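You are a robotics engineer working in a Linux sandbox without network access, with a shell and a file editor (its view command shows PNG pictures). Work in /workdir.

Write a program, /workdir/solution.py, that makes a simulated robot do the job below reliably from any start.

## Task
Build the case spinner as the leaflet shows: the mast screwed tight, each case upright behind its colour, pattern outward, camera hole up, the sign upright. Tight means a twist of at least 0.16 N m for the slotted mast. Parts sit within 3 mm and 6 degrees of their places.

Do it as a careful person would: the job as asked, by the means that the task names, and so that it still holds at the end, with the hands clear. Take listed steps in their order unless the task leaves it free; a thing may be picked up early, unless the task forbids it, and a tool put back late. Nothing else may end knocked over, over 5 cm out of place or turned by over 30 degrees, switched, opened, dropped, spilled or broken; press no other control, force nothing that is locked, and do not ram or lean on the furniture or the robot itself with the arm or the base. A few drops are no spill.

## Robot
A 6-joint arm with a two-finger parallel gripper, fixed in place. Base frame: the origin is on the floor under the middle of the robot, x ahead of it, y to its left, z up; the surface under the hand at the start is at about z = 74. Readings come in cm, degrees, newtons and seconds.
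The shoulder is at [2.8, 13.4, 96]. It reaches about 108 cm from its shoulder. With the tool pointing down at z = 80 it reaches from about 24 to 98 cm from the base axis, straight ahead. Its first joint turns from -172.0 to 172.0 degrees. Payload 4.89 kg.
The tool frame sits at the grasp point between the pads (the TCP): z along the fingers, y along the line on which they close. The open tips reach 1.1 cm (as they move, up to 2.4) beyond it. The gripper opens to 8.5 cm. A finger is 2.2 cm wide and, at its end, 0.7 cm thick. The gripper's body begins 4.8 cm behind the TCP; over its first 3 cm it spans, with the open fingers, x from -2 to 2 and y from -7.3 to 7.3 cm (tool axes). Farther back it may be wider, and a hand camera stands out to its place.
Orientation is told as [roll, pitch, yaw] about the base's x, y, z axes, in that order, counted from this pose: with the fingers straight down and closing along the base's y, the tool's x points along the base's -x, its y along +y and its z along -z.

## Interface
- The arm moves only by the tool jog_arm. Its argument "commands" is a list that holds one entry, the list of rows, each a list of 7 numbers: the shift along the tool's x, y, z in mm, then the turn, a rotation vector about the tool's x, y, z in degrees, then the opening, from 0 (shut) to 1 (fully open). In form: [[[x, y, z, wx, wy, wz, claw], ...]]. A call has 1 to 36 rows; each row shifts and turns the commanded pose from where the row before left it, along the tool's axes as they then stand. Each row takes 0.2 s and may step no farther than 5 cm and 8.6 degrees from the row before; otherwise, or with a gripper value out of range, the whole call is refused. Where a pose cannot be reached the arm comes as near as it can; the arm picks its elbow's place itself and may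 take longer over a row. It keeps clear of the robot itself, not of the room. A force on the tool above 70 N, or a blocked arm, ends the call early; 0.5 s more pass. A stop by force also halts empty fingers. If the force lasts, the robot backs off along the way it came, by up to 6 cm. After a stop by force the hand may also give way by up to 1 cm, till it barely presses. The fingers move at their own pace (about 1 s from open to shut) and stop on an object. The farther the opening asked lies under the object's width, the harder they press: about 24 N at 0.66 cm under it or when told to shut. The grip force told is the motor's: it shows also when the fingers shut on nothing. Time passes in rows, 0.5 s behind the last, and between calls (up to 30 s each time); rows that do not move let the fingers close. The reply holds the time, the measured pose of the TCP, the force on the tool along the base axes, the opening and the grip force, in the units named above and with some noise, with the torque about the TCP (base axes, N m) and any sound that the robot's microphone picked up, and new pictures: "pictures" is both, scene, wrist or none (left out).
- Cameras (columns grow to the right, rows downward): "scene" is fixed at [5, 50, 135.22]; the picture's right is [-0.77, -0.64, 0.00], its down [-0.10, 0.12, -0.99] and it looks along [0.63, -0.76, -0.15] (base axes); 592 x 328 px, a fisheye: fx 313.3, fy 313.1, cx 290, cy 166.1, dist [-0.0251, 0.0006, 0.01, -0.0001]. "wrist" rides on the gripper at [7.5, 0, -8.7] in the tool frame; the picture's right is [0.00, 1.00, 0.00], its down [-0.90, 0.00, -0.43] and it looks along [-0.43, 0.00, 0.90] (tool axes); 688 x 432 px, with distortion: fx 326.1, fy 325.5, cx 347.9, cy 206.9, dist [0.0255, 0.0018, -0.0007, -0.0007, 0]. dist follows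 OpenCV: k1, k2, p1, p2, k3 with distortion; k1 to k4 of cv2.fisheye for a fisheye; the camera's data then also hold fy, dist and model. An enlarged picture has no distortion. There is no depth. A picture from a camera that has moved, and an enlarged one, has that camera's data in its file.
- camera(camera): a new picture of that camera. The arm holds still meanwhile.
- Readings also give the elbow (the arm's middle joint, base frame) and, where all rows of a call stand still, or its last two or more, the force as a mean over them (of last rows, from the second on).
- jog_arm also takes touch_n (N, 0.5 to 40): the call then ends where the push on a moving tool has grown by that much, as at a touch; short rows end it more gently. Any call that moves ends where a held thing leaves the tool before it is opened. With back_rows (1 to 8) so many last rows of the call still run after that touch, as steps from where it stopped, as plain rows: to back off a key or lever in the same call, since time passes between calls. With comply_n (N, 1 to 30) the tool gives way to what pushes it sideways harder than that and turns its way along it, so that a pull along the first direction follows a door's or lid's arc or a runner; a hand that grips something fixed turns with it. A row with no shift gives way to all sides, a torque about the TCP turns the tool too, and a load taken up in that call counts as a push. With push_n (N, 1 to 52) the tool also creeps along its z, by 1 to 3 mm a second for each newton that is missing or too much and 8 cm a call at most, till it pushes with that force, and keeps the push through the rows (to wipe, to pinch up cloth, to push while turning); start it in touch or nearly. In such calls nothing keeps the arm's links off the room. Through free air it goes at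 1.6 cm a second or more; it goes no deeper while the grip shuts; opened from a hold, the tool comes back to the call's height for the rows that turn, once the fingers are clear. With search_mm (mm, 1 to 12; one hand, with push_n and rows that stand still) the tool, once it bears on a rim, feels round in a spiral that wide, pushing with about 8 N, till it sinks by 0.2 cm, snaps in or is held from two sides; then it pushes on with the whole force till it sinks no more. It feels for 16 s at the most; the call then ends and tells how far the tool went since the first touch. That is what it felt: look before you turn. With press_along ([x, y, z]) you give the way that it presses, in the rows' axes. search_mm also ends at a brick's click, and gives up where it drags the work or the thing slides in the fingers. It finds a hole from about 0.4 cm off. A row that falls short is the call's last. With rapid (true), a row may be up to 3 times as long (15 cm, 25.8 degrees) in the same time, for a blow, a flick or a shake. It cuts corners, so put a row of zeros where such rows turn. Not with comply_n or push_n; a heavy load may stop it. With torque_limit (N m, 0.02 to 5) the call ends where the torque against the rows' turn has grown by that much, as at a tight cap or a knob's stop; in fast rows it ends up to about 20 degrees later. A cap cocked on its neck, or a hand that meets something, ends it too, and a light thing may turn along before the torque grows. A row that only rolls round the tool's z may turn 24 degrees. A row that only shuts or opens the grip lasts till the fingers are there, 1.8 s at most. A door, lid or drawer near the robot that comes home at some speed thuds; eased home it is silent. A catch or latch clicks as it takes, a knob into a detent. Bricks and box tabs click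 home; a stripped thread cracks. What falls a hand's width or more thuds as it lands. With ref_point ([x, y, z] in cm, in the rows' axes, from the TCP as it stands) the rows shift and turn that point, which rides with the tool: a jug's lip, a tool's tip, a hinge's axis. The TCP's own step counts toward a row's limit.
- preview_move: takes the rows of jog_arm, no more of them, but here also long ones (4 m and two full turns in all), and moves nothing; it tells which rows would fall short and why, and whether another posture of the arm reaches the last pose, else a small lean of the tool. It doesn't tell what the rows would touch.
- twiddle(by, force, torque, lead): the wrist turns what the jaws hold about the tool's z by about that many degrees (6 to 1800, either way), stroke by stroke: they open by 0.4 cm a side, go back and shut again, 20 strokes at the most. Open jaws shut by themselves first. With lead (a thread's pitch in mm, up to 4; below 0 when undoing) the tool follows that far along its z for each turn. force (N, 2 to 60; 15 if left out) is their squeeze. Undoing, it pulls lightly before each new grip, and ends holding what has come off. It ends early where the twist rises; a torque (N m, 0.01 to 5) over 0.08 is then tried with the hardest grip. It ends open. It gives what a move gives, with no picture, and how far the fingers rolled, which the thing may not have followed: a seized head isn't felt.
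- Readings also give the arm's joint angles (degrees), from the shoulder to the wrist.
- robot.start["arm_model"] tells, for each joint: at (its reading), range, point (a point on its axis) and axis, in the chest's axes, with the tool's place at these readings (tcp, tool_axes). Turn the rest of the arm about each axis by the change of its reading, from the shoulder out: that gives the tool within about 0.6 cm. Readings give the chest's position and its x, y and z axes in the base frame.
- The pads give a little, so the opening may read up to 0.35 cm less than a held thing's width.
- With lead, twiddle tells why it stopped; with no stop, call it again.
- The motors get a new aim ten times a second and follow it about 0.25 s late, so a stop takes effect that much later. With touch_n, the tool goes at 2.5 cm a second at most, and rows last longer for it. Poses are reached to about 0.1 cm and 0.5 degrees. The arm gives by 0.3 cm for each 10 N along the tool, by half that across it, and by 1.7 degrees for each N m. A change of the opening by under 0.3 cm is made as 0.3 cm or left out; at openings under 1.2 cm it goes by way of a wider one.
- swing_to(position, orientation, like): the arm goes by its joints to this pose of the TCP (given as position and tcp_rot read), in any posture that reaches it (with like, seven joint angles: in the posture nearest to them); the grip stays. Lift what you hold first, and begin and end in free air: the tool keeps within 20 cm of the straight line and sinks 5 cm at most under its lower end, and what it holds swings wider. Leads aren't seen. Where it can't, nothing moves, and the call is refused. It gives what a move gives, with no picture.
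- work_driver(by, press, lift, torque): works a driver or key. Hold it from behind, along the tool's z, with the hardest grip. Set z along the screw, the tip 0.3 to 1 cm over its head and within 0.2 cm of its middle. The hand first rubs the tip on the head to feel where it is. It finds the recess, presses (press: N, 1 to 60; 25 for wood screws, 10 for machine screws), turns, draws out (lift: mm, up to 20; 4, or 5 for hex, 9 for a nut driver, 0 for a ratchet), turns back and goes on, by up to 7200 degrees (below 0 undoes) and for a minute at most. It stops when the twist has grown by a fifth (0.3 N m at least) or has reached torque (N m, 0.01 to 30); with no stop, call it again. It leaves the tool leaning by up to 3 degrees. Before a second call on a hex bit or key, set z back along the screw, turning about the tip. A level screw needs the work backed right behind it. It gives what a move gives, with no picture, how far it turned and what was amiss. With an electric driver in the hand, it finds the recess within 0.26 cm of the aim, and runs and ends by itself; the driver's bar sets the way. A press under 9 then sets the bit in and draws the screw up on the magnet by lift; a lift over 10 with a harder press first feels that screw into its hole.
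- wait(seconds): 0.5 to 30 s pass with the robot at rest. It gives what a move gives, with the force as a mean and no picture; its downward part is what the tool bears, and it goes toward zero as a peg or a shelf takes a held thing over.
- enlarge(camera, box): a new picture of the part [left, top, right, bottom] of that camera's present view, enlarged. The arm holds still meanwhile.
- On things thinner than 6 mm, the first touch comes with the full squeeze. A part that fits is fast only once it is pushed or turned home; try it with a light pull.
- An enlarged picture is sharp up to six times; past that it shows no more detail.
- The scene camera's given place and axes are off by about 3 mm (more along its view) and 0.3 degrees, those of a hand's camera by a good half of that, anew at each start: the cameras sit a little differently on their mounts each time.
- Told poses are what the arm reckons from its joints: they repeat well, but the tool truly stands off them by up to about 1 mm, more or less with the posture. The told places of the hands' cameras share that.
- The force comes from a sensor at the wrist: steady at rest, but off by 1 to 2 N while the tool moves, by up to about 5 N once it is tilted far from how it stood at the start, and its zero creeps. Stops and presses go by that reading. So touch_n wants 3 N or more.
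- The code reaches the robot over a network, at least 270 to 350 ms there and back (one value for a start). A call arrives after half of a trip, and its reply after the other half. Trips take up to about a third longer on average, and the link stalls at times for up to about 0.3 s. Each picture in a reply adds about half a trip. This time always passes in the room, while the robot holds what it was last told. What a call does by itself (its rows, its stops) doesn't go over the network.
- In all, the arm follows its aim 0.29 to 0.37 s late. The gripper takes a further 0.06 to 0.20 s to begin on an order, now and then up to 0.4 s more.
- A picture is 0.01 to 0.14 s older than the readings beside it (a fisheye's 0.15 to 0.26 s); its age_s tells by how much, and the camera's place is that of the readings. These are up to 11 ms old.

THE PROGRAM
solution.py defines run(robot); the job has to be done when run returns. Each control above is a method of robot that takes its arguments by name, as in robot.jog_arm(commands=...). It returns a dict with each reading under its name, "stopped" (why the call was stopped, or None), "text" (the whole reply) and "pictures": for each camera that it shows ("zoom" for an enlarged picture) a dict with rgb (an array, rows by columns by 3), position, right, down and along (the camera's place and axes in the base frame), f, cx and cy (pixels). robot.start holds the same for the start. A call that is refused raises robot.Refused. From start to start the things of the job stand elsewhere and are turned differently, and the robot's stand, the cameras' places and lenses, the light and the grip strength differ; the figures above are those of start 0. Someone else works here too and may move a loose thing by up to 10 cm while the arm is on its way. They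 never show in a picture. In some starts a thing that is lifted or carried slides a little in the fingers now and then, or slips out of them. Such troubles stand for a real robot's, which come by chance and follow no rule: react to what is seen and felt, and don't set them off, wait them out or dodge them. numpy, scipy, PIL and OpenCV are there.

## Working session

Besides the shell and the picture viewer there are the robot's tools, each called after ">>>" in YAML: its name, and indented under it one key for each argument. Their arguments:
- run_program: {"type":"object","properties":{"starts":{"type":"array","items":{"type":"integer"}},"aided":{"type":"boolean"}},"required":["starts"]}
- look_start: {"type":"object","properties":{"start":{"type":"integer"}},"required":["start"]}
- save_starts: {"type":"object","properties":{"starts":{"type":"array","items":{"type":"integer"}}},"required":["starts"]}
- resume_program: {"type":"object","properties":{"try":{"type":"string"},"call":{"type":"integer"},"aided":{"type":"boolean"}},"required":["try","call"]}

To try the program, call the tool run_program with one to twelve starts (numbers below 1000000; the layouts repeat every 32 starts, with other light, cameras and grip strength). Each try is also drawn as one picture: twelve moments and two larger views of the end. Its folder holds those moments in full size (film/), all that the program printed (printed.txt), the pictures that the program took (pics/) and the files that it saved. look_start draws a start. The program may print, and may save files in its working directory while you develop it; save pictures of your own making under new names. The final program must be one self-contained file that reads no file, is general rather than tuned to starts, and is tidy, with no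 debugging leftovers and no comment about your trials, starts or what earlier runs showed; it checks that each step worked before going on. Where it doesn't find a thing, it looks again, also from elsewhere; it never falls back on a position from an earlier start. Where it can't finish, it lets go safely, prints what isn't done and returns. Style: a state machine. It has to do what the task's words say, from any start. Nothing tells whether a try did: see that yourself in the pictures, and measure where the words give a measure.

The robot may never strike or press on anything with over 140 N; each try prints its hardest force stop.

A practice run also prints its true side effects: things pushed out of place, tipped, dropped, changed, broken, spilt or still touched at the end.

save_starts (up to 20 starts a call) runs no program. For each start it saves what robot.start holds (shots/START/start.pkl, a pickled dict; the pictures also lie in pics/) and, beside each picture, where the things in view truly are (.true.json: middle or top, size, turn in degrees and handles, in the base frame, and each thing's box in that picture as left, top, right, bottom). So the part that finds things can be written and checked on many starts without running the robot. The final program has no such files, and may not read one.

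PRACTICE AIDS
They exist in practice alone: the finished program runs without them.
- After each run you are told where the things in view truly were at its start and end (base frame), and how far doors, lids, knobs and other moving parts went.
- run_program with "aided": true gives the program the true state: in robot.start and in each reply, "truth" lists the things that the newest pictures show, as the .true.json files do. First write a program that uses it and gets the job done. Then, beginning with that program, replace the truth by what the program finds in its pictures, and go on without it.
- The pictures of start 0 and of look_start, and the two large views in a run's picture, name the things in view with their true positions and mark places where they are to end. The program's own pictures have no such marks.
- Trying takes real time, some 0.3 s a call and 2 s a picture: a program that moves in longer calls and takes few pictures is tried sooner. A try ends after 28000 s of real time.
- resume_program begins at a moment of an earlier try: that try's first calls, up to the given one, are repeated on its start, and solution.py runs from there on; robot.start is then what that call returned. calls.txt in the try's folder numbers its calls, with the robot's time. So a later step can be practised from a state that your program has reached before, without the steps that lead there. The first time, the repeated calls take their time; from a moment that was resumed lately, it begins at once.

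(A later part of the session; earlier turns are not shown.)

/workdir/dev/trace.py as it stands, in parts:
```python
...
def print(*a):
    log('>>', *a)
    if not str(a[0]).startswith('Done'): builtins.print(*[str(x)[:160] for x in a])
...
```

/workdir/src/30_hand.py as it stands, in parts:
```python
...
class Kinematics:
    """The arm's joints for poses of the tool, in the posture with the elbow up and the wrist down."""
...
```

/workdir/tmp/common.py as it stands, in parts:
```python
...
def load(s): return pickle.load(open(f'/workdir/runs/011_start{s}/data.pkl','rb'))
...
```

```bash
cd /workdir && cat dev/x2.py dev/x3.py dev/trace.py tmp/mk.py tmp/lg.sh tmp/st.py tmp/p1.py tmp/p2.py devbuild.sh
```

```text
def drop_flat(job, centre, tilt, yaws=range(0, 360, 30)):
    th, g = job.plan.thing, job.plan.grasp
    tools = [shift(*centre) @ turn(z=y) @ shift(0, math.copysign(th.kind.half[2], tilt), 2.0) @ turn(x=tilt) @ g.tool for y in yaws]
    tool = min((t for t in tools if job.arm.kinematics.reserve(shift(z=4) @ t) > 1), key=lambda t: abs(job.arm.kinematics.solve(t[None])[1][0]))
    job.travel(shift(z=4) @ tool); job.arm.feel(shift(z=-2) @ tool, force=3)
    job.check_grip(); job.is_carrying = False
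    job.arm.set_opening(4); job.go(job.arm.aim @ shift(z=-8), stride=1)
    th.is_lost = True
    return th
def guarded(f):
    def g(job):
        try: return f(job)
        except Exception: log(traceback.format_exc()); return State.END
    return g

@guarded
def PRELUDE(job):
    kind = drop_flat(job, job.world.the(MAT).middle * (1, 1, 0) + (-4, 25, 74.8), -25).kind
    job.search()
    th = job.world.the(kind); log('found', th.rest, th.middle, terr(th)); dump('choose')
    across = shift(-CASE_HALF, 0, CASE_HEIGHT / 2) @ turn(y=90)
    for depth in (-0.15, 0.05, 0.25, 0.45):
        G = [g for g in lying_grasps(Y_AXIS, 8.5, (depth,), (-0.8,), (0.8,), across) if abs(g.tool[2, 2] + 0.707) < 0.01]
        g = max(G, key=lambda g: (th.pose @ g.tool)[2, 0] + min(0, job.arm.kinematics.reserve(th.pose @ g.tool)))
        tool = th.pose @ g.tool
        job.travel(tool @ shift(z=-6)); job.go(tool @ shift(z=-2.5), stride=1)
        job.world.follow(th, [job.look()], AT_HAND, reaches=(0.5, 0.25, 0.12)); tool = th.pose @ g.tool
        job.arm.call('wait', seconds=1); f0 = job.arm.force
        job.arm.feel(tool, force=12, stride=0.2); job.arm.reading = job.robot.wait(seconds=1)
        log('depth', depth, 'short by', (job.arm.tool - tool)[2, 3], 'force', job.arm.force - f0, job.arm.width)
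        job.go(shift(z=1.2) @ job.arm.aim, stride=0.3); job.look(); log('  lifted', nearest_truth(th, DEV['truth'])['centre'])
        job.go(shift(z=-1.2) @ job.arm.aim, stride=0.3); job.arm.set_opening(0); w = job.arm.width
        job.go(shift(z=1.2) @ job.arm.aim, stride=0.3); job.look(); log('  shut', w, job.arm.width, nearest_truth(th, DEV['truth'])['centre'], nearest_truth(th, DEV['truth'])['tilt'])
        job.go(shift(z=-1.15) @ job.arm.aim, stride=0.3); job.arm.set_opening(8.5); job.go(job.arm.aim @ shift(z=-3), stride=0.5); job.look(); log('  left', nearest_truth(th, DEV['truth'])['centre'])
        if nearest_truth(th, DEV['truth'])['centre'][2] > 76: break
    return State.END

np.set_printoptions(suppress=True, linewidth=220, precision=2)
DEV = dict(calls=0, truth=[], snaps=[], job=None, indent='')
def log(*a):
    with open('log.txt', 'a') as f: builtins.print(*a, file=f)
def print(*a):
    log('>>', *a)
    if not str(a[0]).startswith('Done'): builtins.print(*[str(x)[:160] for x in a])
def dump(tag, **more):
    DEV['snaps'].append(dict(tag=tag, call=DEV['calls'], **more, **snapshot(DEV['job'])))
    with open('snaps.pkl', 'ab') as f: pickle.dump(DEV['snaps'].pop(), f)
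KNOWN = ('joints allow', 'joints allow a turn', 'fingers rolled', 'taken', 'time', 'position', 'tcp_rot', 'wrist_', 'width', 'grasp_force', 'joint angles', 'elbow', 'chest', 'mean force', 'stop', 'strokes', 'picture', 'wrist', 'truth')
class Proxy:
    def __init__(s, robot): s.robot, s.start, s.Refused = robot, robot.start, robot.Refused
    def __getattr__(s, name):
        def f(**k):
            r = getattr(s.robot, name)(**k); DEV['calls'] += 1
            if r.get('truth') and r.get('pictures'): DEV['truth'] = r['truth']
            if r.get('stopped') or name not in ('jog_arm', 'camera', 'enlarge') or 'touch_n' in k or 'push_n' in k:
                log(f"    [{DEV['calls']}] {name} t={r['time']:.0f} p={r['position']} F={r['wrist_force']} w={r['width']}", (r.get('stopped') or '').replace('the force on the tool changed by as much as was asked', 'TOUCH').split('; the commanded')[0][:200],
                    [l for l in r['text'].split('\n') if l.strip() and not l.strip().startswith(KNOWN)] or '')
            elif any(l.strip() and not l.strip().startswith(KNOWN) for l in r['text'].split('\n')): log(f"    [{DEV['calls']}]", [l[:200] for l in r['text'].split('\n') if l.strip() and not l.strip().startswith(KNOWN)])
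            return r
        return f
def terr(thing):
    t = nearest_truth(thing, DEV['truth'])
    if not t or thing.kind is MAT: return ''
    ref = [x for x in DEV['truth'] if x['name'] == 'spinner foot']
    dy = '' if thing.kind.period == 0 else ' dyaw %.1f' % wrap(heading(thing.pose[:3, 0]) - t['yaw'] - (90 if thing.kind.name in ('disc', 'spinner') else 0))
    return f"err {thing.middle - t['centre']}{dy} tilt {angle_between(thing.pose[:3, 2], UP):.1f}/{t['tilt']}"
def _wrap_state(name):
    inner = getattr(Job, name)
    def f(job):
        log(f"{name.upper()} call={DEV['calls']} t={job.arm.reading['time']:.0f} cpu={_time.process_time():.0f}")
        dump(name)
        try: r = inner(job)
        except (Trouble, job.robot.Refused): raise
        except Exception: log(traceback.format_exc()); raise
        if name == 'choose' and r is State.REACH:
            p = job.plan; tool = p.thing.pose @ p.grasp.tool
            log(f"  plan {job.step.name if job.step else 'DETOUR ' + p.thing.kind.name} cost={p.cost:.1f} from {p.thing.middle} {p.thing.rest} att={job.arm.kinematics.attitude(tool)} to att={job.arm.kinematics.attitude(p.goal @ p.grasp.tool)} tcp={p.grasp.tool[:3, 3]} w={p.grasp.width} open={p.grasp.opening:.1f}")
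        if name == 'take': log(f'  width {job.arm.width}')
        if name in ('survey', 'search'):
            log('  missing', [k.name for k in job.world.missing()], 'cam', job.camera.error[:3, 3], rotation_vector(job.camera.error[:3, :3]))
        return r
    setattr(Job, name, f)
for _s in State:
    if _s is not State.END: _wrap_state(_s.value)
_look = Job.look
def look(job, *a, **k):
    v = _look(job, *a, **k); dump('look'); return v
Job.look = look
_closer = Job.look_closer
def look_closer(job, *a):
    v = _closer(job, *a); dump('look'); return v
Job.look_closer = look_closer
_fit = World.fit
NAMES = {id(v): k for k, v in globals().items() if isinstance(v, tuple) and len(v) == 6 and k.isupper()}
def fit(world, thing, views, spread, *a, **o):
    import sys
    f = _fit(world, thing, views, spread, *a, **o); caller = sys._getframe(1).f_code.co_name
    if caller in ('follow', 'follow_spinner', 'reach', 'locate') or (caller == 'is_gone' and f.count > 30 and f.support < 0.45):
        fr = o.get('frame', thing.pose); d = inverse(fr) @ f.pose @ inverse(thing.pose) @ fr
        log(f"  fit[{DEV['calls']}] {thing.kind.name} {NAMES.get(id(spread))} {'SITS ' * (caller == 'locate')}{'GONE? ' * (caller == 'is_gone')}s={f.support:.2f} n={f.count} d={d[:3, 3]} r={rotation_vector(d[:3, :3]).round(1)} {terr(f.thing)}")
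    if 'frame' in o and caller != 'locate': DEV.setdefault('grips', []).append(f)
    return f
World.fit = fit
_grip = Job.measure_grip
def measure_grip(job, view):
    DEV['grips'] = []; p = job.plan; nominal = Thing(p.thing.kind, view.tool @ inverse(p.grasp.tool)); before = p.grasp.tool
    try: _grip(job, view)
    finally:
        firm = DEV['grips'][0]; slid = max(DEV['grips'][1:] or [firm], key=lambda f: f.all_round)
        rel = lambda f: (lambda d: f"{f.all_round:.2f} d={d[:3, 3]} r={rotation_vector(d[:3, :3]).round(1)}")(inverse(view.tool) @ f.pose @ inverse(nominal.pose) @ view.tool)
        t = nearest_truth(nominal, DEV['truth'])
        tr = '' if not t else f"true {(t['centre'] - nominal.middle) @ view.tool[:3, :3]} tilt {t['tilt']}"
        log(f"  grip[{DEV['calls']}] w={job.arm.width} firm {rel(firm)} | {'SLID' if p.grasp.tool is not before else 'slid'} {rel(slid)} | {tr}")
Job.measure_grip = measure_grip
_height = Job.height
def height(job):
    r = _height(job)
    if DEV.get('h') != DEV['calls']: log(f'  height {r:.2f} off={(job.plan.thing.pose - job.plan.goal)[:2, 3]}')
    DEV['h'] = DEV['calls']; return r
Job.height = height
_slot = slot_heading
def slot_heading(views, top):
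    r = _slot(views, top); t = [x for x in DEV['truth'] if x['name'] == 'slotted mast']
    log(f"  slot {wrap(2 * (r + heading(top[:3, 0]))) / 2:.1f} true {t and t[0]['yaw']}"); return r
_take = Job.take
def take(job):
    log('  at pick:', terr(job.plan.thing)); return _take(job)
Job.take = take
RESUME = PRELUDE = None
def run(robot):
    proxy = Proxy(robot)
    if RESUME:
        import base64
        s = pickle.loads(base64.b64decode(RESUME)); proxy.start = s['start']
    job = DEV['job'] = Job(proxy)
    st = {k: v for k, v in proxy.start.items() if k != 'truth'}
    st['pictures'] = {c: {k: v for k, v in p.items() if k != 'rgb'} for c, p in st['pictures'].items()}
    dump('start', start=st)
    if RESUME:
        restore(job, s); DEV['calls'] = s['call']; job.arm.reading = robot.start
        job.survey = lambda: (PRELUDE and PRELUDE(job)) or State(s['tag'])
    job.run()
    log(f"END t={job.arm.reading['time']:.0f} cpu={_time.process_time():.0f} setbacks={job.setbacks}")
"""mk.py RUN CALL TAG: writes dev/resume.py"""
import sys,pickle,base64,os
run,call,tag=sys.argv[1],int(sys.argv[2]),sys.argv[3]
S=[]
with open(f'/workdir/runs/{run}/snaps.pkl','rb') as f:
    while True:
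        try: S.append(pickle.load(f))
        except EOFError: break
s=[s for s in S if s['call']==call and s['tag']==tag][0]
st=S[0].get('start')
if st is None:
    st=pickle.load(open(f"/workdir/shots/{run.split('start')[1]}/start.pkl",'rb'))
    st={k:v for k,v in st.items() if k not in('truth',)}
    st['pictures']={c:{k:v for k,v in p.items() if k!='rgb'} for c,p in st['pictures'].items()}
s['start']=st
open('/workdir/dev/resume.py','w').write('RESUME = %r\n'%base64.b64encode(pickle.dumps(s)).decode())
#!/bin/sh
# lg.sh RUN FROM TO : compact log
sed -n "${2:-1},${3:-200}p" /workdir/runs/$1*/log.txt | sed -E 's/ +/ /g; s/\[ /[/g; s/ \]/]/g; s/([^0-9])0\./\1./g; s/ cpu=[0-9]+//; s/jog_arm t=[0-9]+ //' | grep -v "^CHOOSE\|^REACH\|^CARRY\|^RELEASE\|^CHECK\|^START\|times; it has" | cut -c1-${4:-190}
import sys,re,glob
"""st.py RUNPREFIX [all]: one line per step that was not plain"""
sq=lambda s: re.sub(r'\[ ','[',re.sub(' +',' ',s)).replace(' ]',']').replace('0.','.')
for d in sorted(glob.glob(f'/workdir/runs/{sys.argv[1]}*')):
    print('==',d.split('/')[-1]); cur=''; odd=False; last=''
    def flush():
        if cur and (odd or len(sys.argv)>2): print(cur)
    for l in open(d+'/log.txt'):
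        l=l.rstrip()
        if l.startswith('  plan'):
            flush(); odd='DETOUR' in l; nh=0
            cur=re.sub(r'the | on the post| behind| in its holder| in the slot','',l[7:l.index(' cost')])+' c'+re.search(r'cost=(\S+)',l)[1]+(' W' if 'w=0.3' in l else '')
        elif l.startswith('TAKE'): cur+=' @'+re.search(r'call=(\d+)',l)[1]
        elif l.startswith('  grip'):
            t=re.search(r'true (\[.*?\]) tilt (\S+)',l); big=t and max(abs(float(x)) for x in t[1][1:-1].split())>0.3
            if 'SLID' in l or big: odd=True; cur+=f" g{l[7:l.index(']')]}:"+sq(l.split('|')[1] if 'SLID' in l else '')+('true'+sq(t[1])+t[2] if t else '')
        elif l.startswith('  height'): cur+=' h'+l.split()[1]; nh+=1; odd|=nh>1
        elif 'SITS' in l:
            m=re.search(r'SITS (s=\S+) n=\d+ d=(\[.*?\]) r=(\[.*?\])',l); cur+=' '+sq(' '.join(m.groups())); odd|=float(m[1][2:])<.6
        elif 'GONE?' in l: cur+=' gone?'+l[6:l.index('SEATED')]+re.search(r's=\S+',l)[0]; odd=True
        elif l.startswith('  slot'): cur+=l[1:]
        elif 'Trouble' in l or 'No longer' in l:
            if l!=last: cur+=' !!'+l.split('state ')[-1][:60]
            last=l; odd=True
        elif l.startswith('    [') and 'heard' in l: cur+=' {'+l[5:l.index(']')]+re.search(r"heard([^']*)",l)[1]+'}'; odd=True
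        elif l.startswith('END') or 'Traceback' in l or 'Error' in l: flush(); cur=''; print(l)
    flush()
exec(open('/workdir/tmp/common.py').read())
import json
class R:
    class Refused(Exception): pass
def layout(n,flip):
    st=pickle.load(open(f'/workdir/shots/{n}/start.pkl','rb'))
    T={}
    for c in ('wrist','scene'):
        for t in json.load(open(f'/workdir/shots/{n}/pics/000_{c}.true.json'))['things']: T[(t['name'],tuple(t['centre']))]=t
    r=R(); r.start=st; job=Job(r); W=job.world
    for t in T.values():
        th=truth_thing(t)
        if th is None and t['name']=='case holder':
            Rm=turn(z=t['yaw'])@turn(x=t['tilt']*(1 if flip else -1)); th=Thing(HOLDER,shift(*t['centre'])@Rm@shift(*-HOLDER.centre))
        if th is None and t['name']=='slotted mast':
            Rm=turn(z=t.get('yaw',0)+180*flip)@turn(y=87.8); th=Thing(MAST,shift(*t['centre'])@Rm@shift(*-MAST.centre))
        if th: W.add(th)
    OFF={'pink':-20,'green':-32,'orange':20,'blue':32}
    c=[c for c in OFF if W.every(CASES[c])][0]; f=(W.the(CASES[c]).middle[:2]-(11.3,OFF[c])).round(1)
    if not W.every(FOOT): W.add(Thing(FOOT,shift(*f,74.8)))
    for c in OFF:
        if not W.every(CASES[c]): W.add(truth_thing(dict(name=c+' x case',centre=[f[0]+11.3,f[1]+OFF[c],82.3],yaw=-90,tilt=92)))
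    if not W.every(MAT): W.add(Thing(MAT,shift(*W.the(FOOT).middle[:2],74)))
    W.add(Thing(MAST_PEG,W.the(FOOT).pose@shift(3.5,-14)))
    return job
if __name__=='__main__':
  for a in sys.argv[1:]:
    n=int(a.rstrip('f')); job=layout(n,a.endswith('f')); W=job.world; P=job.planner; t0=time.process_time(); out=[]
    if W.missing(): out.append('missing '+','.join(k.name for k in W.missing()))
    W.missing=lambda:[]
    job.steps[0].part=W.the(FOOT); aim=job.arm.aim; prev=8.5
    for i in range(25):
        try: s=job.choose()
        except Trouble as e:
            out.append('!!'+str(e))
            due=next(d for st in job.stages for d in [[x for x in st if x.part is None]] if d)
            for x in due:
                if not W.loose(x.kind): W.add(Thing(x.kind,np.eye(4)))
                th=W.loose(x.kind)[0]; th.pose=x.seats()[0]; th.base=x.base.part; x.part=th
            continue
        if s is State.SEARCH: W.add(Thing(COLLAR,W.the(FOOT).pose@shift(-5,13))); continue
        if s is not State.REACH: break
        p=job.plan; g=p.grasp; th=p.thing; tag=''
        hover=th.pose@g.tool@shift(z=-APPROACH)
        try:
            if len(P.route(aim,hover,min(g.opening,prev)))!=3: tag+='r'
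            if len(P.route(shift(z=LIFT)@th.pose@g.tool,shift(z=p.rise+SAG)@p.goal@shift(y=-1.3*bool(job.step and job.step.base.kind is HOLDER))@g.tool,g.width,th,g))!=3: tag+='c'
        except Trouble: tag+='!!route'
        lean=angle_between((p.goal@g.tool)[:3,2],-UP)
        out.append(f"{'' if job.step else '~'}{th.kind.name[:2]}{p.cost:.1f}{'/%d'%round(lean) if lean>3 else ''}{tag}")
        prev=g.opening; th.pose=p.goal; aim=shift(z=RETREAT)@p.goal@g.tool
        if job.step: th.base=job.step.base.part; job.step.part=th
    print(a,f'{time.process_time()-t0:.0f}s',' '.join(out),flush=True)
exec(open('/workdir/tmp/rv.py').read().split("if __name__")[0])
def job_real(run,call,tag):
    Rb.start=pickle.load(open(f"/workdir/shots/{run.split('start')[1]}/start.pkl",'rb')); return job_at(run,call,tag)[0]
def play(job,n=6):
    out=[]; job.is_in_doubt=False; K=job.arm.kinematics
    for i in range(n):
        t0=time.process_time()
        try: s=job.choose()
        except Trouble as e: out.append('!!'+str(e)); break
        if s is not State.REACH: break
        p=job.plan; th=p.thing; g=p.grasp; a=angle_between((th.pose@g.tool)[:3,2],-UP); b=angle_between((p.goal@g.tool)[:3,2],-UP)
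        try: r=len(job.planner.route(shift(z=LIFT)@th.pose@g.tool,job.above_goal(False)@g.tool,g.width,th,g))
        except Trouble: r='!!route'
        th.pose=p.goal; out.append(f"{'STEP' if job.step else th.rest[-9:]} c{p.cost:.1f} {a:.0f}>{b:.0f} r{r} {time.process_time()-t0:.0f}s")
        if job.step: break
    return ' | '.join(out)
if __name__=='__main__':
    rng=np.random.default_rng(int(sys.argv[1]))
    print(play(job_real('017_start130',384,'choose')))
    for i in range(int(sys.argv[2])):
        run,call,tag=(('017_start130',384,'choose'),('017_start137',344,'choose'))[i%2]
        job=job_real(run,call,tag); W=job.world; th=W.the(CASES['blue'])
        if i%4>1:
            st=[s for s in job.steps if s.kind is th.kind][0]; job.accept(st,Thing(th.kind,st.seats()[0])); W.things.remove(th); W.things.append(st.part); th=W.the(SIGN)
        while True:
            xy=W.the(MAT).middle[:2]+rng.uniform((-15,-35),(8,35)); rest=rng.choice(['on its back','on its front']); yaw=rng.uniform(0,360)
            th.pose=shift(*xy,74.8)@turn(z=yaw)@th.kind.rests[rest]
            if all(o.distance(carry(th.pose,th.kind.body)).min()>0.1 for o in W.things if o is not th and o.kind is not MAT): break
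        r=play(job); ('!!' in r or r.count('|')>1) and print(th.kind.name[-4:],(xy-W.the(FOOT).middle[:2]).round(),rest[7:],round(yaw),r,flush=True)
#!/bin/sh
cd /workdir && python build.py dev/truth.py dev/snap.py dev/trace.py "$@"
```

```bash
cd /workdir && cat tmp/rv.py | head -40; ls runs/023_start137 runs/023_start137/film; grep -n "leant" runs/023_start137/log.txt | cut -c1-260 | head; OMP_NUM_THREADS=1 python -c "
exec(open('tmp/common.py').read())
st=pickle.load(open('shots/137/start.pkl','rb')); K=Kinematics(st); print({k:np.round(v,2) for k,v in vars(K).items()}); m=st['arm_model']
for p,a in zip(m['point'],m['axis']): print(np.round(p,1),np.round(a,2))
print(m['tcp'])"
```

```text
exec(open('/workdir/tmp/common.py').read()); exec(open('/workdir/dev/snap.py').read())
import json,os,functools
class Rb:
    class Refused(Exception): pass
    start=pickle.load(open('/workdir/shots/0/start.pkl','rb'))
@functools.cache
def snaps(run):
    out=[]
    with open(f'/workdir/runs/{run}/snaps.pkl','rb') as f:
        while True:
            try: out.append(pickle.load(f))
            except EOFError: return out
def picture(run,call):
    P=sorted((p for p in glob.glob(f'/workdir/runs/{run}/pics/*.png') if '/000_' not in p),key=lambda p:int(os.path.basename(p).split('_')[0]))
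    L=[s['call'] for s in snaps(run) if s['tag']=='look']
    p=P[L.index(call)-len(L)]
    d=json.load(open(p[:-4]+'.json')); d['rgb']=cv2.imread(p)[...,::-1]
    return d
def job_at(run,call,tag='look'):
    s=[s for s in snaps(run) if s['call']==call and s['tag']==tag][0]
    job=Job(Rb()); restore(job,s); return job,s
def at(run,call):
    job,s=job_at(run,call)
    v=View(picture(run,call),job.camera,s['told'],s['width'])
    if job.is_carrying: job.plan.thing.pose=v.tool@inverse(job.plan.grasp.tool)
    return job,v
def looks(run,tag):
    """calls of looks made in a state"""
    out=[]; cur=None
    for s in snaps(run):
        if s['tag']!='look': cur=s['tag']
        elif cur==tag: out.append(s['call'])
    return out
if __name__=='__main__':
    sc=int(sys.argv[1]); ims=[]
    for a in sys.argv[2:]:
        run,call=a.split(':'); raw=call.endswith('r'); job,v=at(run,int(call.rstrip('r')))
        T=[t for t in job.world.things if not t.is_lost]
        im=draw(v,[] if raw else T,T,sc=sc); cv2.putText(im,a,(5,20),0,0.6,(0,255,255),2); ims.append(im)
    sheet(ims,2 if sc==1 else 1)
runs/023_start137:
calls.txt
film
film.png
log.txt
pics
printed.txt
snaps.pkl
solution.py

runs/023_start137/film:
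00_983s.png
01_983s.png
02_983s.png
03_1035s.png
04_1035s.png
05_1035s.png
06_1035s.png
07_1035s.png
08_1035s.png
09_1061s.png
10_1061s.png
11_1061s.png
5:    [369] ['the wrist leant on something, up to 26 N']
6:    [370] ['the wrist leant on something, up to 51 N', 'hardest press of base, trunk or arm so far: 51 N']
8:    [372] wait t=1029 p=[73.24, 31.4, 78.23] F=[0.5, -1.3, 0.0] w=8.47  ['the wrist leant on something, up to 10 N', 'hardest press of base, trunk or arm so far: 51 N']
9:    [373] jog_arm t=1033 p=[72.97, 32.75, 77.78] F=[0.8, -1.3, 0.0] w=8.47  ['the forearm leant on something, up to 44 N', 'hardest press of base, trunk or arm so far: 51 N']
10:    [374] wait t=1035 p=[72.93, 32.79, 77.76] F=[0.6, -1.0, 0.2] w=8.47  ['the forearm leant on something, up to 43 N', 'hardest press of base, trunk or arm so far: 51 N']
12:    [375] ['the forearm leant on something, up to 40 N', 'hardest press of base, trunk or arm so far: 51 N']
14:    [377] ['the forearm leant on something, up to 37 N', 'hardest press of base, trunk or arm so far: 51 N']
15:    [378] ['the forearm leant on something, up to 40 N', 'hardest press of base, trunk or arm so far: 51 N']
16:    [379] ['the wrist leant on something, up to 14 N', 'hardest press of base, trunk or arm so far: 51 N']
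18:    [381] ['the wrist leant on something, up to 12 N', 'hardest press of base, trunk or arm so far: 51 N']
{'origin': array([ 6.  , -0.01, 96.  ]), 'upper': np.float64(42.5), 'fore': np.float64(39.2), 'link': np.float64(10.0), 'hand': np.float64(24.21), 'offset': np.float64(13.4)}
[6. 0. 0.] [0. 0. 1.]
[ 5.8 13.8  0. ] [-0.01  1.    0.  ]
[ 5.8 13.8  0. ] [0. 0. 0.]
[ 5.4  0.7 42.5] [-0.01  1.    0.  ]
[44.4  1.2 38.8] [ 0.01 -1.    0.  ]
[44.2 13.9 38.8] [-1.   -0.01  0.  ]
[54.2 14.  28.8] [-0. -0. -1.]
[54.22, 14.04, 14.54]
```

```bash
cd /workdir && OMP_NUM_THREADS=1 python -c "
import cv2,numpy as np
a=[cv2.imread(f'runs/023_start137/film/{n}.png') for n in ('00_983s','05_1035s')]
print(a[0].shape); cv2.imwrite('tmp/a.png',np.hstack(a))"; sed -n 1,8p runs/023_start137/log.txt | cut -c1-200; grep -n "^37[0-4]" runs/023_start137/calls.txt | cut -c1-200
```

```text
(400, 640, 3)
    [359] jog_arm t=996 p=[71.65, 35.48, 90.82] F=[0.7, 0.0, 1.6] w=1.17 stopped in row 12: TOUCH 
SEARCH call=361 t=1001 cpu=1
  missing [] cam [-0.09 -0.3   0.07] [-0.09  0.02  0.09]
found on its back [72.73 32.95 75.35] err [ 0.13 -0.05 -0.05] dyaw 0.2 tilt 90.0/0
    [369] ['the wrist leant on something, up to 26 N']
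    [370] ['the wrist leant on something, up to 51 N', 'hardest press of base, trunk or arm so far: 51 N']
  fit[371] blue case AT_HAND s=0.94 n=163 d=[0.01 0.   0.  ] r=[0.  0.1 0. ] err [ 0.11 -0.06 -0.05] dyaw 0.2 tilt 90.0/0
    [372] wait t=1029 p=[73.24, 31.4, 78.23] F=[0.5, -1.3, 0.0] w=8.47  ['the wrist leant on something, up to 10 N', 'hardest press of base, trunk or arm so far: 51 N']
370:370 1026.7 s jog_arm
371:371 1027.1 s camera
372:372 1029.3 s wait
373:373 1032.9 s jog_arm
374:374 1034.8 s wait
```

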